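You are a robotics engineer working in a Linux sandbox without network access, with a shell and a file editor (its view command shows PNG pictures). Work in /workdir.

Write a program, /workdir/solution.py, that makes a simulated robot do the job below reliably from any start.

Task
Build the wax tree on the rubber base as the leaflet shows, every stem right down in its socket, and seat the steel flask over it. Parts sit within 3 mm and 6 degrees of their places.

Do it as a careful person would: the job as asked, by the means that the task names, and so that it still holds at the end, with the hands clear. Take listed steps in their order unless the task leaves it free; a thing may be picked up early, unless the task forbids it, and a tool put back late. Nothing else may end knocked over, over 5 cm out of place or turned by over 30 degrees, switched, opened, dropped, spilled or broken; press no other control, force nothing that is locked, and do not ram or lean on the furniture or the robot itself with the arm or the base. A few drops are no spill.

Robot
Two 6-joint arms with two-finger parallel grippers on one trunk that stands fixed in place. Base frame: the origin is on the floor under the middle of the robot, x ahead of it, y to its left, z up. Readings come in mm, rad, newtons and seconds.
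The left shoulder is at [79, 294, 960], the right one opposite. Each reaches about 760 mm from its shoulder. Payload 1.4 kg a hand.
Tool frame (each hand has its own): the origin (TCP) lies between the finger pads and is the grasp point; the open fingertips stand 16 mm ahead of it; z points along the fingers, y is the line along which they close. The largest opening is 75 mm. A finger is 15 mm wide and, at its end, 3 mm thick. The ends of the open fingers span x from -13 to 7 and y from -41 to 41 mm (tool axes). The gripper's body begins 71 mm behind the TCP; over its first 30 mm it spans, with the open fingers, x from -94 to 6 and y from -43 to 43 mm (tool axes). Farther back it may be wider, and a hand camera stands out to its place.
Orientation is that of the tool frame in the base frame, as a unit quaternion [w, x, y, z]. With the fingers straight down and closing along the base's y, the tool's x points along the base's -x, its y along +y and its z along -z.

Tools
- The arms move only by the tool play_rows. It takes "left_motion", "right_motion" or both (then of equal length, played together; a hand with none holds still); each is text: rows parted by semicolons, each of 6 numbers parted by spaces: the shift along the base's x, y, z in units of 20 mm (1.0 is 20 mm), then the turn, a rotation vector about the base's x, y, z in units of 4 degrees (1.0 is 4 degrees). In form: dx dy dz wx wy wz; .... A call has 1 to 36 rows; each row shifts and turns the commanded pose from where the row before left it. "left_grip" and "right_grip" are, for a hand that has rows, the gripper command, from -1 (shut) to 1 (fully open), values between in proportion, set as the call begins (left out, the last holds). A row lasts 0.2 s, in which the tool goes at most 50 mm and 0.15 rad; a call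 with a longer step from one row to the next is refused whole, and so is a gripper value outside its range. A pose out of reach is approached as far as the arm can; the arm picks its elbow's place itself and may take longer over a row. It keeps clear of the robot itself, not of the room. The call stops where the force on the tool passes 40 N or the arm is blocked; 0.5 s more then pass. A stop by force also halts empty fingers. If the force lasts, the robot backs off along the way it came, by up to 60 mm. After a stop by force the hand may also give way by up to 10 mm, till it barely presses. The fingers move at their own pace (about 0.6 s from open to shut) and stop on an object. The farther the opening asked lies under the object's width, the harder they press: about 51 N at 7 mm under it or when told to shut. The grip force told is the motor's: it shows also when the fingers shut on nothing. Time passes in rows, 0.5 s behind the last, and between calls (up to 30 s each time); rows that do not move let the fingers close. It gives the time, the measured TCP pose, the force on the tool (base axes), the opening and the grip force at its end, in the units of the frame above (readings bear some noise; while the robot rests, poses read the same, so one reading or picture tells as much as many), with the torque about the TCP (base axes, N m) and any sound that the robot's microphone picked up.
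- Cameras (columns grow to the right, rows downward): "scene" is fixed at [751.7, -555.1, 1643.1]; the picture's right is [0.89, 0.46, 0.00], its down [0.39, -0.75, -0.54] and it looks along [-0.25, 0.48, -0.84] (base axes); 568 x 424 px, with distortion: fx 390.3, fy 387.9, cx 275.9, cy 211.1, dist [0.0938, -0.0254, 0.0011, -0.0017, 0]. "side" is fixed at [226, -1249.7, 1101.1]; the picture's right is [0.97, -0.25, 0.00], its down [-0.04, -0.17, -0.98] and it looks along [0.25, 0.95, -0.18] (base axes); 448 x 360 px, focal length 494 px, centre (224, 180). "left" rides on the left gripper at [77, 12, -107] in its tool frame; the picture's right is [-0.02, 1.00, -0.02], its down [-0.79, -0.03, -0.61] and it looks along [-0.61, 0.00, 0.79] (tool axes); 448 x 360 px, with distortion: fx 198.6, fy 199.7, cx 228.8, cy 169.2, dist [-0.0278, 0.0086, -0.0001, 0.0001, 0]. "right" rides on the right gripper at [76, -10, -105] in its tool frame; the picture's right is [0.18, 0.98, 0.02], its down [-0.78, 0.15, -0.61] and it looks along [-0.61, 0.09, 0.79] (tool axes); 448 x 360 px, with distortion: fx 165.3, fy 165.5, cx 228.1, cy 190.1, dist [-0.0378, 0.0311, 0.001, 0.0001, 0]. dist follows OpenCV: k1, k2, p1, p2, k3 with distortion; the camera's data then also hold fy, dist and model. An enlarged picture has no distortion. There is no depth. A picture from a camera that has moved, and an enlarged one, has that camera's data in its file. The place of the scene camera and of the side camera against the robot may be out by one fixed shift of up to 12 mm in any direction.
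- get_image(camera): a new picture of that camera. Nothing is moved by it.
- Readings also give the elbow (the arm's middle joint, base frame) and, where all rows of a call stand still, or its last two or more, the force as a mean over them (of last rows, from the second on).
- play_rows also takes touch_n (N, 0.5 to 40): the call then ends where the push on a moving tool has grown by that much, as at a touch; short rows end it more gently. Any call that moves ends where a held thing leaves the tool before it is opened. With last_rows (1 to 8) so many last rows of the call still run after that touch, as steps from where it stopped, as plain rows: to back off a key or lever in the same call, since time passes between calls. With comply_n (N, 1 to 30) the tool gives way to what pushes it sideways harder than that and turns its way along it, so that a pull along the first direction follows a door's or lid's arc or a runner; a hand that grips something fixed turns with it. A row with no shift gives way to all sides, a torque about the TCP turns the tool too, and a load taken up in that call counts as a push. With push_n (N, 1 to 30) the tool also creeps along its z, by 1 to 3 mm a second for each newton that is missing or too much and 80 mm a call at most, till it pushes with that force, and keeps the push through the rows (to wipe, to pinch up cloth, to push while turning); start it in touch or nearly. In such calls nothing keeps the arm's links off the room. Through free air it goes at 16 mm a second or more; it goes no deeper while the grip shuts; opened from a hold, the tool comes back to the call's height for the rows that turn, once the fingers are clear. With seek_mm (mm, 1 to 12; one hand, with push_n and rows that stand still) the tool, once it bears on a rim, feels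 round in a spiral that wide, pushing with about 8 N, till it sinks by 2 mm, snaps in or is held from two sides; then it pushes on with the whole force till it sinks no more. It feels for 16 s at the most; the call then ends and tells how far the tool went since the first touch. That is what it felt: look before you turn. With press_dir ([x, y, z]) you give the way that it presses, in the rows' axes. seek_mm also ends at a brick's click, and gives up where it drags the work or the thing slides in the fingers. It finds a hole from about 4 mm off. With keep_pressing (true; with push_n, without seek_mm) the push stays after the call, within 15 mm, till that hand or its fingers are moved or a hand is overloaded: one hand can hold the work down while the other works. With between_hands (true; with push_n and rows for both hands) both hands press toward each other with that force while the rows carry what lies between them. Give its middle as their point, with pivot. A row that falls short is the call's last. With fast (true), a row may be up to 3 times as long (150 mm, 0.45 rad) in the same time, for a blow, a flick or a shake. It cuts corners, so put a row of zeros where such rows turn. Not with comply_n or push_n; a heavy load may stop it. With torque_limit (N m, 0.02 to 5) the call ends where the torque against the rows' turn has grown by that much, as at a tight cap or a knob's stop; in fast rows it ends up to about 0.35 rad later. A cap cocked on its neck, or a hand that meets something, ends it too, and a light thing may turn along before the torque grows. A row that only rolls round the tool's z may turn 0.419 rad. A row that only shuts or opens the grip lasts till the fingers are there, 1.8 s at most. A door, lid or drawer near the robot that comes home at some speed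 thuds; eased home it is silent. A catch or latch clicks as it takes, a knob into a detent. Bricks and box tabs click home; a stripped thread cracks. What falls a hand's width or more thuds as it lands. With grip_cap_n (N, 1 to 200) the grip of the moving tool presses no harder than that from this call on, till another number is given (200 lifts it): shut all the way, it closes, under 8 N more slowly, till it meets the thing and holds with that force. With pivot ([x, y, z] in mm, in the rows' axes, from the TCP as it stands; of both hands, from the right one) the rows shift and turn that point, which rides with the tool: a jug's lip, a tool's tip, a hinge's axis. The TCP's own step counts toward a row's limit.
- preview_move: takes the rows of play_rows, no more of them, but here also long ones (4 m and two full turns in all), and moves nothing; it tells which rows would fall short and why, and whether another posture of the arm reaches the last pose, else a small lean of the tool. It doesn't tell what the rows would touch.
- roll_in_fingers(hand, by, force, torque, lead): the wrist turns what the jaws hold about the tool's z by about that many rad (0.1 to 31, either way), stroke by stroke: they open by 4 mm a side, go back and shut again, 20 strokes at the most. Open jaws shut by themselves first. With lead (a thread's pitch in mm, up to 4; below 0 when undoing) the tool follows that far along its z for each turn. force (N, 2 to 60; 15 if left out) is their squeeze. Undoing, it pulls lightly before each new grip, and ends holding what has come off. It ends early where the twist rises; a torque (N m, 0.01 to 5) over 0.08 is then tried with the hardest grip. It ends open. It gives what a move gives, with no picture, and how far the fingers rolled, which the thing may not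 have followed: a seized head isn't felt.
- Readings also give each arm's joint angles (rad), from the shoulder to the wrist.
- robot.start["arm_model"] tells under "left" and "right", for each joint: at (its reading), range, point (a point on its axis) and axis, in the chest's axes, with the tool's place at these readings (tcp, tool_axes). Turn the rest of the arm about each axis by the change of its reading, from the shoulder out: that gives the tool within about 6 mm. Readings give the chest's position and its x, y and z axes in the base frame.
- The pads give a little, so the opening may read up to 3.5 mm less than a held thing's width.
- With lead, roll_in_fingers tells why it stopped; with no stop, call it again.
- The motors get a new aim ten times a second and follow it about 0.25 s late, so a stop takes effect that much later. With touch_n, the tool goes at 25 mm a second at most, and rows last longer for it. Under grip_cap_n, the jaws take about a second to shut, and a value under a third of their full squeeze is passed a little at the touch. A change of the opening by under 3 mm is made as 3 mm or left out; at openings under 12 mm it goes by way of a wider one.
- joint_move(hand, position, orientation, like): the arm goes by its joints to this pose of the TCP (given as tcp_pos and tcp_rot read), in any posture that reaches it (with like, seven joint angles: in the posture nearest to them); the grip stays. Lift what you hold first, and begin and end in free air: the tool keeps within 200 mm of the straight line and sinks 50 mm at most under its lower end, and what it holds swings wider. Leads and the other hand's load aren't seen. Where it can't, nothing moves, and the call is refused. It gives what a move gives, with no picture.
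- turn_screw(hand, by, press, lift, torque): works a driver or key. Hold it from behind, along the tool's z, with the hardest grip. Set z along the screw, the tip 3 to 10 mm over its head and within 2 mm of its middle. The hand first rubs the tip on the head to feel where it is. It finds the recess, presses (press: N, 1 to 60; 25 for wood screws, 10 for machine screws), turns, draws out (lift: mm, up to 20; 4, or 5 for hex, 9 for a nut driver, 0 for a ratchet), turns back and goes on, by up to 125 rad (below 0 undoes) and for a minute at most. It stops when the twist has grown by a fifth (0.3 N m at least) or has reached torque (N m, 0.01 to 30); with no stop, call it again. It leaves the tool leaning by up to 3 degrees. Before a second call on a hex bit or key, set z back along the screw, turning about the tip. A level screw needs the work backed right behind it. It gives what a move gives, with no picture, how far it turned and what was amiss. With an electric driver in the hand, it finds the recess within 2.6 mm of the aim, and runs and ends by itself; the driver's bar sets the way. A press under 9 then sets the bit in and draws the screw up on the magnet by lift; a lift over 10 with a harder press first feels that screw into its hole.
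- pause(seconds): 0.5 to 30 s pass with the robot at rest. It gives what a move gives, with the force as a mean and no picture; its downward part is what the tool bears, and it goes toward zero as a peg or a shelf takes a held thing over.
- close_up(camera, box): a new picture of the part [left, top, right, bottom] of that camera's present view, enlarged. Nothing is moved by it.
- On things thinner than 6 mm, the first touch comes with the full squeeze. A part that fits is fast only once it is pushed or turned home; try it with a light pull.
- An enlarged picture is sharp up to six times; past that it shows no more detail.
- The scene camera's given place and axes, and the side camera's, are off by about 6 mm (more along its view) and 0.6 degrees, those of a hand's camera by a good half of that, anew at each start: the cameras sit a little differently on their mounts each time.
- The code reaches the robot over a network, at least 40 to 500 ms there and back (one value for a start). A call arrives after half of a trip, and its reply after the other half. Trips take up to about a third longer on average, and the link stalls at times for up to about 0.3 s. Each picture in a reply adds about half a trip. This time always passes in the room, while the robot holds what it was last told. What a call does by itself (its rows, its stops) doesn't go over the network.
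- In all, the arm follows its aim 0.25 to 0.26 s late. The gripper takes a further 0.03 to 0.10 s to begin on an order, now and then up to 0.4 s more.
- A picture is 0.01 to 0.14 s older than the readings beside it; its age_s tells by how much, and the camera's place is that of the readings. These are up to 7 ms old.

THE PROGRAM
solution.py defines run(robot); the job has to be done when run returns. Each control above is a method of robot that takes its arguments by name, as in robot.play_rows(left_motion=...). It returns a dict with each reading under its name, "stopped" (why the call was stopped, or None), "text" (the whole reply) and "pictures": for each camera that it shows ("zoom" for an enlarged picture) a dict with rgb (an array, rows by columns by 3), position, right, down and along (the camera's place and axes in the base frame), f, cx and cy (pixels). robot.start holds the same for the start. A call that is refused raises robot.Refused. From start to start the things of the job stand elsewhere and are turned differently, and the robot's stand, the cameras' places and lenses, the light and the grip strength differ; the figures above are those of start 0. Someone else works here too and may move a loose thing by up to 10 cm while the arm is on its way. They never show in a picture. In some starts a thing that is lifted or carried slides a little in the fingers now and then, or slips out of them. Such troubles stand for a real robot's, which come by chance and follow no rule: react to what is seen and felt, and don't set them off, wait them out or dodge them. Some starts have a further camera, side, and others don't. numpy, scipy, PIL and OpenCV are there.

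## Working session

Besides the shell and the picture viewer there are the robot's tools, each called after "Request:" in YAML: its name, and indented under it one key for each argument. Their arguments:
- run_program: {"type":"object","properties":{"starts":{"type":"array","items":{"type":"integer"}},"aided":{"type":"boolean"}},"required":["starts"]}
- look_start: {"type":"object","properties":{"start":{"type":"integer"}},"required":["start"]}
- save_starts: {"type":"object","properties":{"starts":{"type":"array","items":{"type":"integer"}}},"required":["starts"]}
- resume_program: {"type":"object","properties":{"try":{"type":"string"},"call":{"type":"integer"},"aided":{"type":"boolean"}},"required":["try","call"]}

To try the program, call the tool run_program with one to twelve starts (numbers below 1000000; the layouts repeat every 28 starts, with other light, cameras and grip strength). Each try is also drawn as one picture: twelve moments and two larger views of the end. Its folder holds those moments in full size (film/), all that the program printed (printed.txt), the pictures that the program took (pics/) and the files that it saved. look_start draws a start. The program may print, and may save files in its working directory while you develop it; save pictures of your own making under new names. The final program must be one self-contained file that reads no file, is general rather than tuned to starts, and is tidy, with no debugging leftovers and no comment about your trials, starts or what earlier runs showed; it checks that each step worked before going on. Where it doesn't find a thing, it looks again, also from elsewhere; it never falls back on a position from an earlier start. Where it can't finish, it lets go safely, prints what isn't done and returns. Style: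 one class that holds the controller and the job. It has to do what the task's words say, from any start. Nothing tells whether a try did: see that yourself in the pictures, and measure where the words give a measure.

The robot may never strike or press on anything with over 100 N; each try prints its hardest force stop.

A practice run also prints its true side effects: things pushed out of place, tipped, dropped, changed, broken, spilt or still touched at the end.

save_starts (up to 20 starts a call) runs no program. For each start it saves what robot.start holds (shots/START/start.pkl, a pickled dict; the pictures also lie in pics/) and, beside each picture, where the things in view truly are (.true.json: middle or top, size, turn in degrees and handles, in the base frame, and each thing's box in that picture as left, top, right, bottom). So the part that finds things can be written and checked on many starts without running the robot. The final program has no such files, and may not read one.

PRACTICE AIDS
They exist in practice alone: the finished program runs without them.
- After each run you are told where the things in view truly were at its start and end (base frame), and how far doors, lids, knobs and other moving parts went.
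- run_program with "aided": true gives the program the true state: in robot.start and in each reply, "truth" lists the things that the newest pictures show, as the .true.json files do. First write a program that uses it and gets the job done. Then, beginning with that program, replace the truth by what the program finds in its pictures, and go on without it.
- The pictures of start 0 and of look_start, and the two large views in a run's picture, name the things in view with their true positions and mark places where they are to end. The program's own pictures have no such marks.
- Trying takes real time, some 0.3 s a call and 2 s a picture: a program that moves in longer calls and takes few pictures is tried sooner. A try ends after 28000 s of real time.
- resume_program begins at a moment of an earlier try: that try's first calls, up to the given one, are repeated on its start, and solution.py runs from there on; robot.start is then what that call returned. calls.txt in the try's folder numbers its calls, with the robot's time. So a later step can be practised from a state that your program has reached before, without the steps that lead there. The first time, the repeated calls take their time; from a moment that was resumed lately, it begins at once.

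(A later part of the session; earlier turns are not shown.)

```bash
cd /workdir && cat src/d_arm.py src/e_belief.py
```

```text
# ---------------------------------------------------------------- the arms
# Joints are counted here as: heading, three pitches (down is positive), swing, roll; all 0 with the arm stretched ahead.

AXES = np.array([Z, Y, Y, Y, Z, X])
JOINT_OFFSET = np.array([0.012, 0.015, 0.015, 0.03, 0.03, 0.05])  # how far the joints may be from their readings
JOINT_DRIFT = np.array([0.002, 0.006, 0.006, 0.006, 0.006, 0.006])  # how much that changes over a radian of travel
JOINT_PLAY = np.array([0.003, 0.0015, 0.0015, 0.004, 0.005, 0.006])  # how much of it is new after each move
BALL = mesh(lathe([(0.5, -0.9), (1, -0.35), (1, 0.35), (0.5, 0.9)], 7))
PALM = np.array([(-94, -43, -101), (6, 43, -71)])
PALM_SHAPE = mesh(cuboid(*PALM))
PALM_STUDS = studs(PALM_SHAPE, 22)
FINGER_STUDS = np.vstack([points[(points[:, 2] > low) & (points[:, 2] <= high)] for points, low, high in
                          ((studs(fingers(20), 5), -2, 17), (studs(fingers(20), 10), -30, -2), (studs(fingers(20), 20), -72, -30))])
FINE_STUDS = studs(fingers(20), 3)[studs(fingers(20), 3)[:, 2] > -35]
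GRAZE = np.interp(np.r_[FINGER_STUDS[:, 2], PALM_STUDS[:, 2]], (-40, 5), (0, 4))  # fingertips may come nearer to the bench
TRAVEL_PACE = 32.0
STANDOFF = 35.0
OPEN_TO_LEAVE = 13.0
PASSING_COST = 7.0  # of passing a part from hand to hand
RELAY_COST = 38.0  # of setting it down and fetching it anew
RUN_UP = np.array([0.012, 0.014, 0.014, 0.02, 0.02, 0.02])  # travel after which a joint has forgotten how it stood
DETOURS = np.random.default_rng(0).normal(0, RUN_UP, (3000, 6))


def describe_arm(name, start):
    """An arm's link lengths, joint limits and bulk, from the robot's own data."""
    model, moving = start["arm_model"][name], [0, 1, 3, 4, 5, 6]
    chest = start["chest position"][2] * Z
    points, axes = np.array(model["point"])[moving] + chest, unit(np.array(model["axis"])[moving])
    tool = pose(Rotation.from_matrix(np.transpose(model["tool_axes"])).as_matrix(), model["tcp"] + chest)
    wrist = points[5] + axes[5] * (axes[5] @ (points[4] - points[5]))
    foot = np.r_[points[0, :2], points[1, 2]]
    arm = Record(name=name, foot=foot, wrist=apply(inverse(tool), wrist),
                 lengths=np.linalg.norm(np.diff([foot, *points[1:4], wrist], axis=0), axis=1))
    arm.flange = turn(90 * DEG * Y) @ shift(-arm.wrist)
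    q = joints(arm, tool)
    sign = np.sign(np.einsum("kij,kj,ki->k", links(arm, q)[:6, :3, :3], AXES, axes))
    arm.limits = arm.ends = np.sort(q + sign * (np.array(model["range"]).T - model["at"])[:, moving], axis=0)
    arm.ends[0, 2] = max(arm.ends[0, 2], 0.03)
    arm.mount = inverse(tool_pose(start, name)) @ camera_pose(start["pictures"][name])
    camera = apply(arm.mount, -14 * Z)
    balls = ([(1, x * X, 45) for x in np.linspace(0, arm.lengths[1], 6)]
             + [(2, k * arm.lengths[2] * X + (1 - k) * 55 * Z, 36) for k in np.linspace(0, 1, 8)]
             + [(3, arm.lengths[3] * k * X + z * Z, 36) for k, z in ((0.5, 0), (1, 0), (1, 50))]
             + [(6, np.array([-44, 0, -125]), 33), (6, camera, 18)]
             + [(6, camera * [k, k, 1], 10) for k in (0, 0.2, 0.4, 0.6, 0.8)])
    arm.ball_links, arm.ball_points, arm.ball_radii = map(np.array, zip(*balls))
    return arm


def tool_pose(reply, name):
    return pose(Rotation.from_quat(np.roll(reply[f"{name}_tcp_rot"], -1)).as_matrix(), reply[f"{name}_tcp_pos"])


def camera_pose(picture):
    axes = np.transpose([picture["right"], picture["down"], picture["along"]])
    return pose(Rotation.from_matrix(axes).as_matrix(), picture["position"])


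def links(arm, q):
    """The frames of the six joints and of the tool, for one posture or for many."""
    T, frames = np.eye(4), []
    for k, offset in enumerate([arm.foot, *np.outer(arm.lengths, X), 0 * X]):
        K, angle = np.pad(skew(AXES[k]), (0, 1)), q[..., k, None, None]
        T = T @ (shift(offset) + np.sin(angle) * K + (1 - np.cos(angle)) * (K @ K))
        frames.append(T)
    return np.stack(frames + [T @ arm.flange], axis=-3)


def tool_at(arm, q):
    return links(arm, q)[..., 6, :, :]


def tool_motion(arm, q):
    """How the tool is nudged by each joint."""
    frames = links(arm, q)
    frames = inverse(frames[6]) @ frames[:6]
    axes = np.einsum("kij,kj->ki", frames[:, :3, :3], AXES)
    return np.c_[np.cross(frames[:, :3, 3], axes), axes].T


def bend(arm, out, up, pitch):
    """The three pitch joints that bring the fourth joint so far out and up from the shoulder."""
    upper, lower = arm.lengths[1:3]
    cosine = (out ** 2 + up ** 2 - upper ** 2 - lower ** 2) / (2 * upper * lower)
    elbow = np.arccos(np.clip(cosine, -1, 1)) - np.maximum(cosine - 1, 0)
    shoulder = np.arctan2(-up, out) - np.arctan2(lower * np.sin(elbow), upper + lower * np.cos(elbow))
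    return shoulder, elbow, pitch - shoulder - elbow


def joints(arm, T):
    """The posture for one tool pose or for many. Out of reach, it lies outside the joints' limits."""
    x, y, z = np.moveaxis(T[..., :3, :3] @ arm.wrist + T[..., :3, 3] - arm.foot, -1, 0)
    heading = np.arctan2(y, x)
    c, s = np.cos(heading)[..., None], np.sin(heading)[..., None]
    ahead, aside, above = c * T[..., 0, :3] + s * T[..., 1, :3], c * T[..., 1, :3] - s * T[..., 0, :3], T[..., 2, :3]
    pitch = np.arctan2(-above[..., 2], ahead[..., 2])
    top = np.sin(pitch)[..., None] * ahead + np.cos(pitch)[..., None] * above
    pitches = bend(arm, np.hypot(x, y) - arm.lengths[0] - arm.lengths[3] * np.cos(pitch), z + arm.lengths[3] * np.sin(pitch), pitch)
    return np.stack([heading, *pitches, np.arcsin(np.clip(aside[..., 2], -1, 1)), np.arctan2(top[..., 1], -top[..., 0])], axis=-1)


def leeway(arm, q):
    """How far (rad) a posture keeps from the joints' limits, from a stretched elbow and from a folded wrist."""
    return np.minimum(q - arm.limits[0] - [0, 0, 0.12, 0, 0.25, 0], arm.limits[1] - q - [0, 0, 0.3, 0, 0.25, 0]).min(-1)


def overreach(arm, q):
    """How far (rad) the worst of some postures lies beyond the joints' limits."""
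    return np.maximum(arm.limits[0] - q, q - arm.limits[1]).max()


def bulk(arm, q, narrow, wide):
    """The room that an arm takes in each of several postures while its fingers move between two openings."""
    frames = links(arm, np.atleast_2d(q))
    carriers = frames[:, arm.ball_links]
    balls = np.einsum("nkij,kj->nki", carriers[..., :3, :3], arm.ball_points) + carriers[..., :3, 3]
    narrow, wide = (np.broadcast_to(width, len(frames))[:, None] for width in (narrow, wide))
    return Record(T=frames[:, 6], balls=balls, radii=arm.ball_radii, narrow=narrow, wide=wide)


def hand_studs(body):
    """Points on the fingers and the palm."""
    side = np.r_[np.sign(FINGER_STUDS[:, 1]), np.zeros(len(PALM_STUDS))]
    return apply(body.T, np.vstack([FINGER_STUDS, PALM_STUDS]) + (side * (body.wide / 2 - 10))[..., None] * Y)


def box_distance(dx, dy, dz):
    outside = np.sqrt(np.maximum(dx, 0) ** 2 + np.maximum(dy, 0) ** 2 + np.maximum(dz, 0) ** 2)
    return outside + np.minimum(np.maximum(np.maximum(dx, dy), dz), 0)


def hand_distance(body, points, which=slice(None)):
    """Distance of each point from the fingers and the palm, for each posture."""
    x, y, z = np.moveaxis(apply(inverse(body.T[which]), points), -1, 0)
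    y, least, thickness = np.abs(y), np.interp(z, FINGER[:, 0], FINGER[:, 1]), np.interp(z, FINGER[:, 0], FINGER[:, 2])
    finger = box_distance(np.maximum(0.77 * (least - x), x - 7),
                          np.maximum(body.narrow[which] / 2 - y, y - body.wide[which] / 2 - thickness), np.maximum(z - 16, -71 - z))
    return np.minimum(finger, box_distance(*[np.maximum(low - v, v - high) for v, low, high in zip((x, y, z), *PALM)]))


def open_hand(T, width, opening):
    """Hands at poses T whose fingers move between a width and that much more."""
    return Record(T=T, narrow=np.reshape(width, (-1, 1)), wide=np.reshape(width + opening, (-1, 1)))


@functools.lru_cache
def own_costs(kind):
    """What each grip costs by itself. It is no good if more of the hand than its pads touches the part."""
    grips = kind.grips
    room = hand_distance(open_hand(grips.T, grips.width + 9, grips.opening - 9), studs(kind.shape, kind.shape.radius / 12)).min(1)
    return grips.cost + np.where(room > 1.2, 3 / np.clip(room, 1, 3), np.inf)


@functools.cache
def hooks(kind):
    """Ways to lay shut fingertips on a lying ring so as to draw it over the bench; best on its far wall, where they can't tip it up."""
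    ways = list(itertools.product(range(0, 360, 10), ((13.5, 0), (10.5, 3), (0, 20), (-8, 22)), ((28, 85), (35, 85), (35, 60), (45, 30)), (1, -1)))
    tools = np.array([turn(yaw * DEG * Z) @ shift([far, 0, 10]) @ turn(pitch * DEG * Y) @ turn(side * roll * DEG * X) @ turn(90 * DEG * Y) @ shift([-2.5, 0, -16])
                      for yaw, (far, _), (pitch, roll), side in ways])
    for _ in range(5):
        tools[:, 2, 3] -= hand_distance(open_hand(tools, 0, 0), apply(turn(90 * DEG * X), studs(kind.shape, 1.5))).min(1)
    return table([Record(T=turn(-90 * DEG * X) @ T, width=0.0, opening=0.0, cost=way[1][1], rough=True, press=3.0) for T, way in zip(tools, ways)])


def passing_costs(giver, kind, held, width, opening):
    """What it costs the other hand, for each twin of each grip, to take over a part that a hand holds like this."""
    tools = (held @ kind.twins[:, None] @ kind.grips.T).reshape(-1, 4, 4)
    cost = np.where((tools[:, 2, 2] < 0.5) & ~np.resize(kind.grips.rough, len(tools)), np.resize(own_costs(kind), len(tools)), np.inf)
    points = [FINE_STUDS + np.sign(FINE_STUDS) * Y * (span / 2 - 10) for span in (width, width + opening)]
    points = np.vstack(points + [hand_studs(open_hand(np.eye(4), width, 0))[0]])
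    for back, stride, weight in ((0, 9, 0), (0, 1, 12), (12, 1, 4)):
        live = np.isfinite(cost)
        poses = tools[live] @ shift(-back * Z)
        taker = open_hand(poses, *[np.resize(span, len(live))[live] for span in (kind.grips.width, kind.grips.opening)])
        room = hand_distance(taker, points[::stride]).min(1)
        for body, owner in ((taker, giver), (open_hand(inverse(poses), width, opening), giver.other)):
            carried = owner.ball_links == 6
            room = np.minimum(room, (hand_distance(body, owner.ball_points[carried]) - owner.ball_radii[carried] - 6).min(1))
        cost[live] += np.where(room > 1, weight / np.clip(room, 1, 10), np.inf)
    return cost.reshape(len(kind.twins), -1)


@functools.cache
def passing_table(giver, kind, k):
    return passing_costs(giver, kind, inverse(kind.grips.T[k]), kind.grips.width[k], min(kind.grips.opening[k], OPEN_TO_LEAVE)).min(0)


def arm_distance(body, points):
    """Distance of the arm's links and of its camera from the nearest of some points, for each posture."""
    return (KDTree(points).query(body.balls, distance_upper_bound=120)[0] - body.radii).min(1)


def arms_distance(body, rival):
    """Distance between an arm in each of its postures and the other arm in any of its postures."""
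    guard = body.radii + np.where(np.arange(len(body.radii)) < 17, 38, 6)
    centres, radii = rival.balls.reshape(-1, 3), np.tile(guard, len(rival.balls))
    between_balls = np.linalg.norm(body.balls[:, :, None] - centres, axis=-1) - (body.radii + guard)[:, None] / 2
    from_hand = KDTree(hand_studs(rival).reshape(-1, 3)).query(body.balls, distance_upper_bound=150)[0] - guard
    return np.minimum((np.minimum(between_balls.min(1), hand_distance(body, centres)) - radii).min(1), from_hand.min(1))


def trunk_distance(body):
    """Distance of an arm's wrist and hand from the robot's trunk and from its own upper arm."""
    centres = np.concatenate([body.balls[:, 14:], apply(body.T, [(0, 0, -15), (-44, 0, -75)])], axis=1)
    beam = np.hypot(np.maximum(centres[..., 0] - 165, 0), np.maximum(centres[..., 2] - 950, 0))
    own = (np.linalg.norm(centres[:, :, None] - body.balls[:, None, :8], axis=-1) - body.radii[:8]).min(2)
    return (np.minimum(np.minimum(beam, own), centres[..., 0] - 50) - np.r_[body.radii[14:], 45, 70]).min(1)


def lookouts(arm, random):
    """Many postures from which an arm's camera might watch, with the camera's pose in each."""
    heading, out, up, pitch, swing, roll = random.uniform([-1.4, 80, -130, -0.3, -1.2, -1.9], [1.4, 480, 330, 2.1, 1.2, 1.9], (16000, 6)).T
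    q = np.stack([heading, *bend(arm, out, up, pitch), swing, roll], axis=-1)
    q = q[leeway(arm, q) > 0.12]
    q = q[trunk_distance(bulk(arm, q, 0, 75)) > 25]
    return Record(q=q, eye=tool_at(arm, q) @ arm.mount)


def raised(arm, q, height, drawn_in):
    """A posture with the tool lifted to at least some height and drawn toward the shoulder."""
    frames = links(arm, q)
    x, y, up = frames[3, :3, 3] - frames[1, :3, 3]
    up += max(height - frames[6, 2, 3], 0)
    longest = max(np.linalg.norm(frames[3, :3, 3] - frames[1, :3, 3]), 0.98 * arm.lengths[1:3].sum())
    out = min(max(np.hypot(x, y) - drawn_in, min(np.hypot(x, y), 150)), np.sqrt(max(longest ** 2 - up ** 2, 0)))
    return np.clip(np.r_[q[0], bend(arm, out, up, q[1:4].sum()), q[4:]], arm.limits[0] + 0.08, arm.limits[1] - 0.08)


def run_up_for(arm, T, way):
    """Where the joints start from to come to T against way: each travels far enough to forget how it stood."""
    q = joints(arm, T)
    straight = joints(arm, shift(way) @ T) - q
    starts = np.sign(straight + DETOURS) * np.maximum(np.abs(straight + DETOURS), RUN_UP)
    return starts[np.linalg.norm((starts - straight) @ tool_motion(arm, q).T * [1, 1, 1, 70, 70, 70], axis=1).argmin()]


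def eased_path(arm, stops, pace):
    """Postures, one a row, that lead through some stops and slow down at each. pace is in mm a row."""
    path = [stops[0]]
    for a, b in itertools.pairwise(stops):
        poses = tool_at(arm, np.linspace(a, b, 9))
        length = 8 * max(max(distance, 280 * angle) for distance, angle in map(gap, poses, poses[1:]))
        share = np.linspace(0, 1, int(np.ceil(1.5 * (length - 0.1) / pace)) + 1)[1:, None]
        path += list(a + (b - a) * share ** 2 * (3 - 2 * share))


def straight_path(arm, A, B, pace):
    """Postures, one a row, that take the tool straight from A to B."""
    distance, angle = gap(A, B)
    rows = int(max(distance, 150 * angle) / pace) + 1
    return joints(arm, np.array([between(A, B, (row + 1) / rows) for row in range(rows)]))


# ---------------------------------------------------------------- the bench

BENCH_HEIGHT = 740.0  # where the search for the bench's top begins
HANDY_PLACE = 380 * X  # where both arms work with ease
EASY_REACH = 590.0
CELL = 5.0
LEVELS = np.r_[0, RACK_HEIGHT, 40:361:20]  # heights at which the room over the bench is charted
BENCH_GRID = np.stack(np.meshgrid(np.arange(100, 1000, CELL), np.arange(-750, 750, CELL), [0.0], indexing="ij"), axis=-1)[:, :, 0]


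def cells(points):
    """Index into the bench's maps for each point."""
    index = np.rint((points[..., :2] - BENCH_GRID[0, 0, :2]) / CELL).astype(int)
    return tuple(np.moveaxis(np.clip(index, 0, np.array(BENCH_GRID.shape[:2]) - 1), -1, 0))


def beyond_front_edge(bare):
    """The cells between the robot and the bench: its edge is the straight line along which the bare top ends most often."""
    columns = np.flatnonzero(bare.any(0))
    front = bare.argmax(0)[columns]
    lines = front[:-25, None] + ((front[25:] - front[:-25]) / (columns[25:] - columns[:-25]))[:, None] * (np.arange(bare.shape[1]) - columns[:-25, None])
    ahead = lines[:, columns] - front
    return np.arange(len(bare))[:, None] < lines[np.argmax((np.abs(ahead) < 2).sum(1) - (ahead > 3).sum(1))] + 3
# ---------------------------------------------------------------- the robot at work

class WaxTreeBuilder:
    """Builds the wax tree. One Kalman filter holds where the cameras, the hands and all parts are."""

    def __init__(self, robot):
        self.robot, self.frames, self.doubt = robot, [], np.zeros((0, 0))
        self.random = np.random.default_rng(0)
        self.bench = self.add_frame(Record(), None, shift(BENCH_HEIGHT * Z), spread((0, 0, 30), (0.05, 0.05, 0)))
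        self.arms = [self.add_arm(name) for name in ("left", "right")]
        self.arms[0].other, self.arms[1].other = self.arms[::-1]
        self.fixed_cameras = [self.add_camera(name, None, camera_pose(picture), spread(10, 0.6))
                              for name, picture in sorted(robot.start["pictures"].items()) if name in ("scene", "side")]
        self.things = [self.add_frame(Record(kind=kind, found=False, sure=False, checked=False, handled=False, seat=None, seated=False),
                                      self.bench, pose(), spread(0, 0)) for kind in PARTS]
        self.base = self.things[0]
        self.mistakes = []  # what looked like a part from one side only
        self.bare = np.zeros(BENCH_GRID.shape[:2], int)  # how many pictures showed the bench there
        self.clutter = self.unseen = np.full(self.bare.shape, LEVELS[-1])  # how tall an unknown thing there might be
        self.doubted, self.surveyed, self.troubled, self.failures = [], False, False, 0
        self.take_readings(robot.start)

    # ------------------------------------------------------------ what is where

    def add_frame(self, frame, parent, T, doubt):
        frame.parent, frame.T, frame.motion = parent, T, np.eye(6)
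        frame.slot = slice(len(self.doubt), len(self.doubt) + len(doubt))
        self.doubt = block_diag(self.doubt, doubt)
        self.frames.append(frame)
        return frame

    def add_camera(self, name, parent, T, doubt):
        return self.add_frame(Record(name=name, lens=lens_of(self.robot.start["pictures"][name])), parent, T, doubt)

    def add_arm(self, name):
        """An arm's joints differ from their readings by a slowly changing offset and by their play."""
        arm = describe_arm(name, self.robot.start)
        arm.sent = tool_pose(self.robot.start, name)
        arm.read = arm.goal = arm.home = joints(arm, arm.sent)
        arm.errors, arm.trim, arm.lead, arm.friction = np.zeros((2, 6)), np.zeros(6), np.zeros(6), np.zeros(6)
        arm.load = arm.way_out = None
        self.add_frame(arm, None, arm.sent, np.diag(np.r_[JOINT_OFFSET, JOINT_PLAY] ** 2))
        arm.camera = self.add_camera(name, arm, arm.mount, spread(3, 0.4))
        arm.lookouts = lookouts(arm, self.random)
        return arm

    def take_readings(self, reply):
        for arm in self.arms:
            read = joints(arm, tool_pose(reply, arm.name))
            moved = np.abs(read - arm.read)
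            kept = np.r_[np.ones(6), np.full(6, np.exp(-moved.max() / 0.02))]
            arm.errors *= kept.reshape(2, 6)
            self.fade(arm, kept, np.diag(np.r_[JOINT_DRIFT ** 2 * moved.max(), JOINT_PLAY ** 2 * (1 - kept[6:] ** 2)]))
            arm.read, arm.width, arm.force = read, reply[f"{arm.name}_gripper_width"], np.array(reply[f"{arm.name}_ft_force"])
            self.refresh(arm)

    def refresh(self, arm):
        arm.q, arm.limits = arm.read + arm.errors.sum(0), arm.ends + arm.errors[0]
        arm.limits[0, 2] = max(arm.limits[0, 2], arm.ends[0, 2])
        arm.T, arm.motion = tool_at(arm, arm.q), np.tile(tool_motion(arm, arm.q), 2)

    def world(self, frame):
        return frame.T if frame.parent is None else self.world(frame.parent) @ frame.T

    def sensitivity(self, frame):
        """How a frame is nudged by each entry of the filter's state."""
        J = np.zeros((6, len(self.doubt)))
        J[:, frame.slot] = frame.motion
        return J if frame.parent is None else J + adjoint(inverse(frame.T)) @ self.sensitivity(frame.parent)

    def relation(self, frame, to):
        T = inverse(self.world(to)) @ self.world(frame)
        return T, self.sensitivity(frame) - adjoint(inverse(T)) @ self.sensitivity(to)

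    def loosen(self, frame, doubt):
        self.doubt[frame.slot, frame.slot] += doubt

    def attach(self, thing, parent):
        """From now on a thing moves with another frame."""
        thing.T, J = self.relation(thing, parent)
        thing.parent = parent
        self.doubt[thing.slot] = J @ self.doubt
        self.doubt[:, thing.slot] = self.doubt @ J.T

    def relabel(self, thing, T):
        """Turns the frame of a thing that has nothing attached to it."""
        thing.T = thing.T @ T
        self.doubt[thing.slot] = adjoint(inverse(T)) @ self.doubt[thing.slot]
        self.doubt[:, thing.slot] = self.doubt[:, thing.slot] @ adjoint(inverse(T)).T

    def fade(self, frame, kept, doubt):
        """Keeps only a share of what is known of a frame's small errors, and makes up for that with fresh doubt."""
        self.doubt[frame.slot] *= kept[:, None]
        self.doubt[:, frame.slot] *= kept
        self.loosen(frame, doubt)

    def unsettle(self, thing, amount=1.0):
        """Allows for a thing, and all that carries it, having been moved by a touch."""
        if thing.parent is self.bench:
            loose = thing.rest.wobble >= 1
            self.loosen(thing, amount ** 2 * spread((0.8, 0.8, 0.1 * loose), (0.6 * loose, 0.6 * loose, 40 / thing.kind.shape.radius), thing.T))
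        elif thing.parent in self.arms:
            lever = adjoint(inverse(thing.T) @ shift(8 * Z))
            self.loosen(thing, amount ** 2 * lever @ spread((0.4, 0.15, 0.4), (0.6, 1.5, 0.6)) @ lever.T)
        elif thing.seated and thing.kind.play is not None:
            kept, place = np.exp(-amount ** 2 / 4), min(thing.seat.T @ thing.kind.twins, key=lambda T: gap(T, thing.T)[1])
            thing.T = nudge(place, kept * difference(place, thing.T))
            self.fade(thing, np.full(6, kept), (1 - kept ** 2) * thing.kind.play)
        else:
            lever = adjoint(shift(thing.kind.tip + 4 * Z))
            self.loosen(thing, amount ** 2 * lever @ spread((0.2, 0.2, 0.5), (1.5, 2.5, 1.2) if thing.kind in TIERS else 0.5) @ lever.T)
        if thing.parent in self.things:
            self.unsettle(thing.parent, amount)

    def assume(self, thing, parent, T, doubt):
        """Forgets where a thing was and starts from a guess."""
        thing.parent, thing.T = parent, T
        self.doubt[thing.slot] = self.doubt[:, thing.slot] = 0
        self.loosen(thing, doubt)

    def learn(self, J, noise, info, pull):
        """Takes a measured pose, in information form, into the filter. J is its sensitivity."""
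        cross = self.doubt @ J.T
        gain = cross @ np.linalg.inv(np.eye(6) + info @ (J @ cross + noise))
        change = gain @ pull
        self.doubt -= gain @ info @ cross.T
        self.doubt = (self.doubt + self.doubt.T) / 2
        for frame in self.frames:
            if hasattr(frame, "errors"):
                frame.errors += change[frame.slot].reshape(2, 6)
                self.refresh(frame)
            else:
                frame.T = nudge(frame.T, change[frame.slot])

    def belief(self):
        return self.doubt.copy(), [frame.T for frame in self.frames], [arm.errors.copy() for arm in self.arms], [thing.sure for thing in self.things]

    def return_to(self, belief):
        self.doubt = belief[0].copy()
        for frames, key, values in zip((self.frames, self.arms, self.things), ("T", "errors", "sure"), belief[1:]):
            for frame, value in zip(frames, values):
                setattr(frame, key, copy.copy(value))
        for arm in self.arms:
            self.refresh(arm)

    def lose(self, thing):
        if thing.found and not thing.sure:
            self.mistakes.append(Record(kind=thing.kind, witness=thing.witness, place=self.middle(thing)))
        thing.found = thing.sure = thing.checked = thing.seated = False
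        thing.seat = None
        for arm in self.arms:
            arm.load = None if arm.load is thing else arm.load

    def surface(self, thing):
        return apply(self.world(thing), thing.kind.studs)

    def middle(self, thing):
        return apply(self.world(thing), thing.kind.shape.middle)

    def carried_by(self, frame):
        """The parts that sit on a frame, and those that sit on them."""
        return [part for thing in self.known() if thing.parent is frame for part in [thing] + self.carried_by(thing)]

    def known(self, *but):
        return [thing for thing in self.things if thing.found and thing not in but]
```

```bash
cd /workdir && cat src/f_look.py
```

```text
    # ------------------------------------------------------------ looking

    def photograph(self, camera, box, scale=1):
        reply = self.robot.close_up(camera=camera.name, box=[round(edge) for edge in box])
        return view_of(reply["pictures"]["zoom"], camera, scale)

    def zoom_on(self, camera, points, margin):
        """An enlarged picture of some points with a margin (mm) round them, or None if the camera misses them."""
        lens, seen = camera.lens, apply(inverse(self.world(camera)), points)
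        seen = seen[in_view(lens, seen)]
        if len(seen) <= len(points) / 2:
            return None
        uv = pixels(lens, seen)
        size = np.ptp(uv, axis=0) + 2 * margin * lens.f / seen[:, 2].mean()
        half = np.clip((size / lens.size).max(), 1 / 6, 1) * lens.size / 2
        centre = np.clip((uv.min(0) + uv.max(0)) / 2, half, lens.size - half)
        return self.photograph(camera, np.r_[centre - half, centre + half])

    def scenery(self, camera=None):
        """The parts and their holders; for a camera, also the arms. Only its own fingers are just where they are believed."""
        items = [prop(thing.kind.shape, self.world(thing), thing.kind.colour, thing) for thing in self.known()]
        items += [prop(holder(thing.rest.holder), self.bench.T @ shift(thing.T[:3, 3] * [1, 1, 0]), "wood", thing)
                  for thing in self.known() if thing.parent is self.bench and thing.rest.holder]
        for arm in self.arms if camera else ():
            items += self.arm_scenery(arm, arm.q, 0 if camera is arm.camera else 2.5)
        return items

    def scenery_round(self, focus):
        """What may hide a point on the bench or on the tree; small parts that are farther off count as balls."""
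        items = [item for item in self.scenery() if not item.owner or item.owner.parent not in self.arms]
        return [item if item.radius > 30 or np.linalg.norm(item.middle - focus) < 70 else prop(BALL, pose(0.8 * item.radius * np.eye(3), item.middle))
                for item in items]

    def arm_scenery(self, arm, q, margin):
        body = bulk(arm, q, 0, 0)
        return ([prop(fingers(arm.width, margin), body.T[0], "black", arm), prop(PALM_SHAPE, body.T[0], "black")]
                + [prop(BALL, pose(radius * np.eye(3), centre), "black") for centre, radius in zip(body.balls[0], body.radii)])

    def looks(self, thing):
        """As much of a part as shows where it is now."""
        return thing.rest.seen if thing.parent is self.bench else thing.kind

    def in_the_way(self, camera, frame, kind):
        return occluders([item for item in self.scenery(camera) if item.owner is not frame], self.world(camera),
                         apply(self.world(frame), kind.shape.middle), kind.shape.radius + 5, kind.colour)

    def shown(self, camera, thing):
        """The share of a part that is in a camera's view, with nothing known in front of it."""
        points = apply(self.relation(thing, camera)[0], thing.kind.studs)
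        hidden = [first_hits(triangles, points) > 1 for triangles, _ in self.in_the_way(camera, thing, thing.kind)]
        return np.mean(in_view(camera.lens, points, 0.01) & ~np.any(hidden, axis=0))

    def measure(self, view, frame, kind, slack=0.12, least=0.6):
        """Fits a shape where it is expected in a picture and learns from that. Tells whether it was there.

        A small shape's size tells little of its distance, and a ring seen from the front little
        of its tilt; that is left to a second camera.
        """
        guess, J = self.relation(frame, view.camera)
        depth = np.outer(*2 * [np.r_[guess[:3, 3] @ guess[:3, :3], 0, 0, 0] / kind.shape.radius])
        noise = spread(slack, 30 * slack / kind.shape.radius) + 0.2 ** 2 * depth
        doubt = J @ self.doubt @ J.T + noise
        others = self.in_the_way(view.camera, frame, kind)
        fit = search_pose(view, kind, [guess], doubt, others)
        if fit and fit.quality < 0.75:
            fits = [fit_pose(view, kind, guess, doubt, others, share * fit.twist, reach) for share, reach in ((1, 9), (0, 9), (0, 20))]
            fit = max(filter(None, fits + [fit]), key=lambda fit: fit.quality)
        self.last_fit, self.last_doubt = fit, doubt  # DEV
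        frame.proof = fit.proof if fit else 0
        if not fit or fit.quality < least or fit.support < 20 or fit.twist @ np.linalg.solve(doubt, fit.twist) > (50 if getattr(frame, "sure", True) else 18):
            return False
        noise += depth * (0.1 if kind.colour in ("black", "steel") else 2)
        if kind.stem > -np.inf and abs(unit(guess[:3, 3]) @ guess[:3, 1]) > 0.88:
            noise += spread(0, (8, 0, 8))
        self.learn(J, noise, fit.info, (np.linalg.inv(doubt) + fit.info) @ fit.twist)
        return True

    def is_new_side(self, camera, thing):
        """Whether a camera sees a part from another side than the one that it was found from."""
        return unit(self.world(camera)[:3, 3] - self.middle(thing)) @ unit(thing.witness - self.middle(thing)) < np.cos(15 * DEG)

    def track(self, view, thing):
        """Measures a part, allowing that it was moved if it fits badly where it was."""
        doubt = self.doubt.copy()
        for amount, least in ((0, 0.75), (4, 0.75), (0, 0.6), (2, 0.6)):
            self.unsettle(thing, amount)
            if self.measure(view, thing, self.looks(thing), least=least):
                thing.sure |= self.is_new_side(view.camera, thing)
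                return True
            self.doubt = doubt.copy()
        return False

    def picture_of(self, camera, things):
        doubts = [J[:3] @ self.doubt @ J[:3].T for _, J in (self.relation(thing, camera) for thing in things)]
        return self.zoom_on(camera, np.vstack([self.surface(thing) for thing in things]), 5 + 1.5 * np.sqrt(max(map(np.trace, doubts))))

    def look(self, camera, things):
        """Takes one picture of some things and tells for each whether it was seen where expected."""
        view = self.picture_of(camera, things)
        return np.array([bool(view) and self.track(view, thing) for thing in things])

    def best_pose(self, thing, poses, marks):
        """Which of some poses of a part explains best how both hands' cameras show some parts. The first is preferred."""
        points, scores = np.vstack([self.surface(mark) for mark in marks]), np.zeros(len(poses))
        views = [self.zoom_on(arm.camera, points, 20) for arm in self.arms]
        for view, mark, (k, thing.T) in itertools.product(filter(None, views), marks, enumerate(poses)):
            fit = search_pose(view, self.looks(mark), [self.relation(mark, view.camera)[0]], spread(5, 4), self.in_the_way(view.camera, mark, mark.kind))
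            scores[k] += fit.score if fit else 0
        thing.T = poses[0]
        log("  turn", scores[0].round(2), scores.argmax(), scores.max().round(2), np.median(scores).round(2))  # DEV
        return poses[scores.argmax() if scores.max() > scores[0] + 0.1 else 0]

    def check_turn(self, thing):
        """Tries all turns of a part on the bench; the base is judged by the tree that it carries."""
        spot, tree = shift(thing.T[:3, 3]), self.carried_by(thing)[-5:]
        poses = [spot @ turn(yaw * Z) @ inverse(spot) @ thing.T for yaw in (np.arange(0, 360, 10) * DEG if tree else thing.rest.yaws)]
        if thing.kind in TIERS and thing.rest in thing.kind.falls:
            poses += [thing.T @ turn(angle * DEG * Y) for angle in range(15, 360, 15)]
        best = self.best_pose(thing, poses, tree or [thing])
        if best is not poses[0]:
            self.assume(thing, self.bench, best, thing.rest.doubt)

    def find_in_hand(self, arm):
        """Tries where a part may have slid to in the fingers. Tells whether it is seen there."""
        thing, pads = arm.load, shift(10 * Z)
        poses = [pads @ turn(angle * DEG * Y) @ inverse(pads) @ thing.T for angle in (0, -12, 12, -24, 24, -36, 36)]
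        if thing.kind in TIERS:
            pivot = pads if arm.grip.rough else shift(thing.T[:3, 3])
            poses += [pivot @ turn(angle * DEG * thing.T[:3, 1]) @ inverse(pivot) @ thing.T for angle in range(15, 360, 15)]
        best = self.best_pose(thing, poses, [thing])
        self.assume(thing, arm, best, spread((5, 1, 5), (3, 8, 3), best))
        return any([self.look(watcher.camera, [thing])[0] for watcher in (arm, arm.other)])

    def read_hole(self, camera):
        """Finds how the base is turned from the dark corners of its square hole. Tells whether they showed."""
        view = self.zoom_on(camera, self.surface(self.base), 8)
        if not view or not self.track(view, self.base):
            return False
        radius, angle = np.meshgrid((5.4, 5.8, 6.2, 6.6), np.arange(0, 360, 5) * DEG)
        ring = np.dstack([radius * np.cos(angle), radius * np.sin(angle), 0 * angle + BASE_HEIGHT])
        shade = cv2.remap(view.image.mean(2), pixels(view, apply(self.relation(self.base, camera)[0], ring)).astype(np.float32), None, cv2.INTER_CUBIC)
        wave = np.mean((shade - shade.mean()) * np.exp(4j * angle)) / (shade.std() + 1e-6)
        log("  hole", abs(wave), np.angle(wave) / 4 / DEG)  # DEV
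        if abs(wave) < 0.3:
            return False
        self.relabel(self.base, turn(np.angle(wave) / 4 * Z))
        self.loosen(self.base, spread(0, (0, 0, 2)))
        return self.track(view, self.base)

    def look_at_fingers(self, camera, arm):
        shape = fingers(arm.width)
        view = self.zoom_on(camera, apply(arm.T, shape.points[shape.points[:, 2] > -30]), 15)
        return bool(view) and self.measure(view, arm, Record(shape=shape, colour="black", stem=-np.inf), 0.5)

    # ------------------------------------------------------------ searching the bench

    def missing(self, kind):
        return [thing for thing in self.things if thing.kind is kind and not thing.found]

    def rests(self, kind):
        """The ways in which a missing part may lie. The sprue stands in its holder till it is handled."""
        fallen = kind not in (BASE, FLASK) and any(thing.handled for thing in self.missing(kind))
        return kind.rests + kind.falls if fallen else kind.rests[kind is SPRUE:]

    def on_bench(self, view, uv, height):
        """Where the rays through some pixels come to a height over the bench."""
        eye = self.world(view.camera)
        ways = rays(view, uv) @ eye[:3, :3].T
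        return eye[:3, 3] + ways * (self.bench.T[2, 3] + height - eye[2, 3]) / np.minimum(ways[:, 2:], -1e-3)

    def within_reach(self, points):
        distance = np.min([np.linalg.norm((points - arm.foot)[..., :2], axis=-1) for arm in self.arms], axis=0)
        return (distance < 820) & (points[..., 0] > 150) & (np.abs(points[..., 1]) < 620)

    def spot_by_outline(self, view, kind):
        """Pixels where a picture looks most like a big round part on the bench."""
        back, found, spots = inverse(self.world(view.camera)), [], []
        for place in BENCH_GRID[::14, ::14][self.within_reach(BENCH_GRID[::14, ::14])]:
            guess = back @ self.bench.T @ shift(place)
            if in_view(view, apply(guess, kind.shape.middle)):
                match, twist = slide_outline(view, kind, guess, spread((30, 30, 5), 0))
                found.append((match, pixels(view, apply(nudge(guess, twist), kind.shape.middle))))
        for match, uv in sorted(found, key=lambda item: -item[0]):
            if match > 0.12 and all(np.linalg.norm(uv - other) > 25 for other in spots):
                spots.append(uv)
        return spots[:3]

    def spot_by_colour(self, view, kind):
        """Pixels where a picture has a patch of a part's colour and size that nothing known explains."""
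        back, spots = inverse(self.world(view.camera)), []
        mask = cv2.morphologyEx((tint(view, kind.colour) > 0).astype(np.uint8), cv2.MORPH_CLOSE, np.ones((3, 3)))
        for thing in self.known():
            seen = apply(back, self.surface(thing))
            if thing.kind.colour in (kind.colour, "purple") and seen[:, 2].min() > 30:
                hull = cv2.convexHull(np.rint(pixels(view, seen)).astype(np.int32))
                cv2.polylines(cv2.fillConvexPoly(mask, hull, 0), [hull], True, 0, 3)
        for *corner, width, height, area in cv2.connectedComponentsWithStats(mask)[2][1:]:
            uv = np.add(corner, [width / 2, height / 2])
            place = self.on_bench(view, uv, kind.shape.radius)[0]
            scale = apply(back, place)[2] / view.f
            if self.within_reach(place) and 0.65 < np.hypot(width, height) * scale / kind.shape.radius < 4 and area * scale ** 2 > 25:
                spots.append(uv)
        return spots

    def identify(self, view, kind, places):
        """Checks in a close picture whether a missing part is there, and takes it into the filter if so.

        places tells where its middle would be for each of its ways to rest.
        """
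        eye, fits = self.world(view.camera), []
        others = occluders(self.scenery(view.camera), eye, places[0], kind.shape.radius + 15, kind.colour)
        for rest, place in zip(self.rests(kind), places):
            poses = [turn(yaw * Z) @ rest.T for yaw in rest.yaws]
            poses = [inverse(eye) @ shift(place - apply(T, rest.seen.shape.middle)) @ T for T in poses]
            doubt = rest.doubt * np.outer(*2 * [[0, 0, 0, 1, 1, 1]]) + spread(np.sqrt(self.doubt[2, 2] + 40), 1)
            fits.append((search_pose(view, rest.seen, poses, doubt, others), rest))
        fit, rest = max(fits, key=lambda pair: pair[0].quality + 0.07 * pair[0].proof - 0.004 * pair[1].wobble if pair[0] else 0)
        self.last_fit = fit  # DEV
        if not fit or fit.quality < 0.72:
            return False
        thing, T = self.missing(kind)[0], inverse(self.bench.T) @ eye @ fit.T @ inverse(rest.T)
        if rest in kind.rests:
            T = shift(T[:3, 3] * [1, 1, 0]) @ turn(np.arctan2(T[1, 0], T[0, 0]) * Z)
        self.assume(thing, self.bench, T @ rest.T, rest.doubt)
        taken = [self.middle(other) for other in self.known()]
        taken += [mistake.place for mistake in self.mistakes if mistake.kind is kind and np.linalg.norm(mistake.witness - eye[:3, 3]) < 40]
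        if all(np.linalg.norm(place - self.middle(thing)) > 15 for place in taken):
            thing.rest, thing.witness, thing.found = rest, eye[:3, 3], True
            thing.found = self.measure(view, thing, rest.seen)
        return thing.found

    def cross_check(self, camera):
        """Looks at the parts that have shown from one side only. One that does not show from here too, or is counted twice, was a mistake."""
        for thing in self.in_plain_view(camera):
            real = thing.sure or not self.is_new_side(camera, thing) or self.look(camera, [thing])[0]
            if not real or any(other.kind is thing.kind and gap(self.world(other), self.world(thing))[0] < 12 for other in self.known(thing)):
                log("MISTAKE", thing.kind.name, self.middle(thing).round(), real)  # DEV
                self.lose(thing)

    def chart(self, view):
        """Notes where a picture shows the bare bench or rack: nothing stands there, nor between there and the camera."""
        T = self.relation(self.bench, view.camera)[0]
        seen = apply(T, BENCH_GRID + LEVELS[:, None, None, None] * Z)
        shows = in_view(view, seen) & (np.sum(seen ** 2, axis=-1) < 2.8 * view.f * (seen @ T[:3, 2]) ** 2 / inverse(T)[2, 3])
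        column, row = np.moveaxis(np.clip(pixels(view, seen), 0, view.size - 1).astype(int), -1, 0)
        distances = {thing: np.linalg.norm((BENCH_GRID - thing.T[:3, 3])[..., :2], axis=-1)
                     for thing in self.known() if thing.parent is self.bench and thing.sure and thing.rest in thing.kind.rests}
        for level, radius in enumerate((90, 30)):
            near = shows[level] & np.any([distance < radius for thing, distance in distances.items() if thing.rest.holder == LEVELS[level]], axis=0)
            if near.sum() > 8 * radius:
                top = plain_area(view, row[level, near], column[level, near])
                self.bare += shows[0] & (top[row[0], column[0]] > level)
                free = (shows & (cv2.morphologyEx(top, cv2.MORPH_CLOSE, np.ones((19, 19)))[row, column] > 0))[level:]
                self.unseen = np.minimum(self.unseen, np.where(free.any(0), LEVELS[level + free.argmax(0)], LEVELS[-1]))
        for thing, distance in distances.items():
            under = distance < (28 if thing.rest.holder else min(thing.kind.shape.radius, 54) + 10)
            self.unseen[under], self.bare[under] = thing.rest.holder, 0 if thing.rest.holder else 2
        self.clutter = self.unseen * ~beyond_front_edge(self.bare > 1) if np.sum(self.bare > 1) > 3000 else self.unseen

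    def scan(self, camera):
        """Searches all that a camera sees for the parts that are missing, and charts the bench."""
        size, tried = camera.lens.size, []

        def follow_up(view, kind, spots):
            for uv in spots:
                places = [self.on_bench(view, uv, apply(rest.T, rest.seen.shape.middle)[2])[0] for rest in self.rests(kind)]
                if self.missing(kind) and all(kind is not other or np.linalg.norm(places[0] - there) > 8 for other, there in tried):
                    tried.append((kind, places[0]))
                    close = self.zoom_on(camera, places, kind.shape.radius + 12)
                    if close:
                        self.identify(close, kind, places)

        if self.get_bearings(camera, 5):
            self.cross_check(camera)
        whole = self.photograph(camera, np.r_[0, 0, size], 2)
        for kind in (BASE, FLASK):
            if self.missing(kind):
                follow_up(whole, kind, self.spot_by_outline(whole, kind))
        for corner in sorted(itertools.product((0, 0.3, 0.6), repeat=2), key=lambda corner: -corner.count(0.3)):
            kinds = [kind for kind in (*TIERS, HUB, SPRUE) if self.missing(kind)]
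            probes = size * (corner + np.array(list(itertools.product((0.05, 0.2, 0.35), repeat=2))))
            if kinds and self.within_reach(self.on_bench(whole, 2 * probes, 0)).any():
                tile = self.photograph(camera, np.r_[size * corner, size * corner + 0.4 * size])
                for kind in kinds:
                    follow_up(tile, kind, self.spot_by_colour(tile, kind))
        self.chart(whole)

    def in_plain_view(self, camera):
        """The parts on the bench that a camera should see well, those first that look largest."""
        sizes = {thing: thing.kind.shape.radius * camera.lens.f / np.linalg.norm(self.relation(thing, camera)[0][:3, 3]) for thing in self.known()}
        return [thing for thing in sorted(sizes, key=sizes.get, reverse=True)
                if thing.parent is self.bench and sizes[thing] > 5.5 and self.shown(camera, thing) > 0.75]

    def get_bearings(self, camera, count):
        """Ties a camera to the bench by a few parts, and tells whether that worked.

        A part may be taken for its neighbour, so each is tried as the first till most of the others agree.
        """
        things = self.in_plain_view(camera)
        things.sort(key={thing: sum(other.kind is thing.kind for other in things[:k]) for k, thing in enumerate(things)}.get)
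        sights = [(view, thing) for thing in things[:count] if (view := self.picture_of(camera, [thing]))]
        before = best = self.belief()
        most = len(sights) > 1
        for first in range(len(sights)):
            if most < 0.7 * len(sights):
                self.return_to(before)
                agreed = sum(self.track(*sight) for sight in sights[first:] + sights[:first])
                most, best = (agreed, self.belief()) if agreed > most else (most, best)
        self.return_to(best)
        log("  bearings", camera.name, most, len(sights))  # DEV
        return most > 1
```

```bash
cd /workdir && cat src/g_move.py
```

```text
    # ------------------------------------------------------------ keeping clear

    def body(self, arm):
        return bulk(arm, arm.q, 0, arm.width)

    def obstacles(self, *but):
        """Points on all that stands on the bench, part by part."""
        return [self.surface(thing) for thing in self.known(*but, *[arm.load for arm in self.arms])]

    def headroom(self, points, wary=False):
        """Height of points over the bench and the holders; if wary, over all that might stand there."""
        tops = self.clutter[cells(points)]
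        return points[..., 2] - self.bench.T[2, 3] - np.where(wary | (tops < LEVELS[2]), tops, RACK_HEIGHT)

    def clearance(self, body, obstacles, rival=None):
        """For each posture of an arm: its distance from what is known, and how deep it dips into what is not."""
        hand = hand_studs(body)
        room = np.minimum((self.headroom(hand) + GRAZE).min(1), (self.headroom(body.balls) - body.radii).min(1) - 3)
        room = np.minimum(room, trunk_distance(body))
        if rival:
            room = np.minimum(room, arms_distance(body, rival))
            obstacles = obstacles + list(hand_studs(rival))
        for points in obstacles:
            middle = points.mean(0)
            near = hand_distance(body, [middle])[:, 0] < np.linalg.norm(points - middle, axis=1).max() + np.where(room > 0, 30, -np.inf)
            room[near] = np.minimum(room[near], hand_distance(body, points, near).min(1))
        if obstacles:
            room = np.minimum(room, arm_distance(body, np.vstack(obstacles)) - 5)
        dip = np.maximum(-self.headroom(hand[:, GRAZE == 0], True).min(1), (body.radii - self.headroom(body.balls, True)).max(1))
        return room, np.maximum(dip, 0)

    def route(self, arm, q, rival=None):
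        """A clear path to a posture, or None."""
        obstacles, best = self.obstacles(), (np.inf, None)
        nearest = KDTree(np.vstack(obstacles + (list(hand_studs(rival)) if rival else []) + [np.zeros(3)]))
        for height, drawn_in in itertools.product((0, 70, 120, 180, 250, 330), (0, 90, 250)):
            if drawn_in and best[0] < 25:
                continue
            ends = [arm.goal, q]
            path = eased_path(arm, [ends[0], *[raised(arm, end, self.bench.T[2, 3] + height, drawn_in) for end in ends], ends[1]], TRAVEL_PACE)
            body = bulk(arm, path, arm.width, arm.width)
            room, dip = self.clearance(body, obstacles, rival)
            low = apply(body.T @ arm.load.T, arm.load.kind.studs) if arm.load else apply(body.T, [16 * Z])
            if arm.load:
                room = np.minimum(room, np.minimum(nearest.query(low, distance_upper_bound=40)[0] - 4, self.headroom(low)).min(1))
            dip = np.maximum(dip, -self.headroom(low, True).min(1))
            cost = 0.1 * len(path) + np.sum(np.maximum(1 - room / 28, 0) ** 2) * 8 + dip.sum() / 40
            if room[-1] < -1.5 and not height + drawn_in: log("  END", room[-1].round(1), self.clearance(body, [])[0][-1].round(1), self.clearance(body, obstacles)[0][-1].round(1), rival and arms_distance(body, rival)[-1].round(1))  # DEV
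            if room.min() > min(8, room[0] - 1.5, max(room[-1], 0) - 1.5) and cost < best[0]:
                best = cost, path
        return best[1]

    # ------------------------------------------------------------ moving

    def play(self, arm, aims, **options):
        """Sends postures as rows. The robot rounds each row, so the sum of what was sent is kept."""
        rows = []
        for T in tool_at(arm, np.array(aims)):
            distance, angle = gap(arm.sent, T)
            for left in range(int(max(distance / 48, angle / 0.145)) + 1, 0, -1):
                step, spin = np.round((T[:3, 3] - arm.sent[:3, 3]) / left, 1), np.round(rotvec(T @ inverse(arm.sent)) / left, 3)
                arm.sent = pose((turn(spin) @ arm.sent)[:3, :3], arm.sent[:3, 3] + step)
                rows.append(" ".join(f"{value:.6f}" for value in np.r_[step / 20, spin / (4 * DEG)]))
        for first in range(0, len(rows), 36):
            reply = self.robot.play_rows(**{f"{arm.name}_motion": ";".join(rows[first:first + 36])}, **options)
            self.take_readings(reply)
            self.reply = reply  # DEV
            reason = reply["stopped"] or next((value for key, value in reply.items() if "out of reach" in key), None)
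            if reason:
                self.start_afresh(arm, reply)
                raise RuntimeError(f"the {arm.name} arm was stopped: {reason}")

    def start_afresh(self, arm, reply):
        """After a stop it is unknown how far the command had got, so it is set to where the arm is."""
        arm.sent = tool_pose(reply, arm.name)
        with contextlib.suppress(self.robot.Refused):
            self.take_readings(self.robot.joint_move(hand=arm.name, position=reply[f"{arm.name}_tcp_pos"], orientation=reply[f"{arm.name}_tcp_rot"],
                                                     like=reply[f"{arm.name}_joint angles"]))
        self.relax(arm)

    def relax(self, arm):
        """Makes the place where an arm has come to rest its goal, so that it presses on nothing."""
        arm.goal, arm.trim, arm.lead = arm.q, arm.read - arm.q, np.zeros(6)

    def follow(self, arm, postures, **options):
        """Moves through postures, one a row, leading each joint by as much as its friction holds it back."""
        if overreach(arm, np.array(postures)) > max(0.07, overreach(arm, arm.goal) + 0.03):
            raise RuntimeError(f"the {arm.name} arm does not reach that far")
        aims = []
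        for q in postures:
            arm.lead, arm.goal = np.clip(arm.lead + 4 * (q - arm.goal), -arm.friction, arm.friction), q
            aims.append(np.clip(q + arm.lead + arm.trim, arm.ends[0] + 0.015, arm.ends[1] - 0.015))
        self.play(arm, aims + aims[-1:], **options)

    def slide(self, arm, T, pace=4.0):
        self.follow(arm, straight_path(arm, tool_at(arm, arm.goal), T, pace))

    def wiggle(self, arm, about, radius, twist):
        """Spirals the tool out and in again round the z of a frame, twisting to and fro about it."""
        T, share = tool_at(arm, arm.goal), np.linspace(0, 1, 30)
        waves = np.sin(np.pi * share) ** 0.5 * np.array([np.cos(8 * np.pi * share), np.sin(8 * np.pi * share), np.sin(6 * np.pi * share)])
        self.follow(arm, [joints(arm, nudge(about, np.r_[radius * x, radius * y, 0, 0, 0, twist * z]) @ inverse(about) @ T) for x, y, z in waves.T])

    def set_opening(self, arm, width):
        self.follow(arm, [arm.goal], **{f"{arm.name}_grip": float(np.clip(width / 37.5 - 1, -1, 1))})

    def measure_friction(self, arm):
        """Comes to one posture from both sides: half the difference is what each joint's friction holds back."""
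        centre, stops = arm.goal, []
        for side in (1, -1, 1, -1):
            self.follow(arm, [centre + side * share * np.array([0.05, -0.05, 0.06, -0.06, -0.06, 0.06]) for share in (0.5, 1, 1, *np.linspace(1, 0, 8))])
            stops.append(side * arm.read)
        arm.friction = np.abs(np.mean(stops, axis=0))

    def take_post(self, arm, focus, across, distance=190, rival=None, groups=(), scenery=()):
        """Moves a hand, clear of the other arm, to where its camera has a good view of a point.

        Each group of points should show among the scenery, best when seen along across: a direction, or the axes of a plane.
        """
        q, eye = np.vstack([arm.goal, arm.lookouts.q]), np.concatenate([[self.world(arm.camera)], arm.lookouts.eye])
        seen = apply(inverse(eye), focus + 30 * np.vstack([np.eye(3), -np.eye(3)]))
        own = [prop(shape, pose()) for shape in (fingers(arm.width), fingers(0), PALM_SHAPE)] + [prop(thing.kind.shape, thing.T) for thing in self.carried_by(arm)]
        own = np.vstack([apply(inverse(arm.mount) @ item.T, item.shape.points)[item.shape.faces] for item in own])
        sees = in_view(arm.camera.lens, seen, 0.03).all(1)
        sees[sees] = (first_hits(own, seen[sees].reshape(-1, 3)).reshape(-1, 6) == 0).all(1)
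        sight = eye[:, :3, 3] - focus
        cost = np.abs(np.linalg.norm(sight, axis=1) - distance) / 130 + 12 * ~sees + 0.5 * np.abs(q - arm.goal) @ [1, 1, 0.6, 0.3, 0.3, 0.2]
        cost += 4 * (1 - np.linalg.norm(unit(sight) @ np.atleast_2d(across).T, axis=1))
        cost = self.vary(cost)
        cost[0] -= 1
        shortlist = np.r_[np.argsort(cost)[:250], np.argsort(cost)[250::40]]
        room, dip = self.clearance(bulk(arm, q[shortlist], 0, 75), self.obstacles(), rival or self.body(arm.other))
        shortlist, cost = shortlist[room > 25], (cost[shortlist] + dip / 5 + 30 / np.maximum(room, 1))[room > 25]
        for points in groups:
            cost += 5 * (1 - visible_share(points, eye[shortlist, :3, 3], scenery))
        for index in shortlist[np.argsort(cost)[:6]]:
            if index == 0:
                return
            path = self.route(arm, q[index], self.body(arm.other))
            if path is not None:
                arm.trim = -arm.errors[0]
                return self.follow(arm, path)
        raise RuntimeError(f"the {arm.name} arm finds no way to make room")
```

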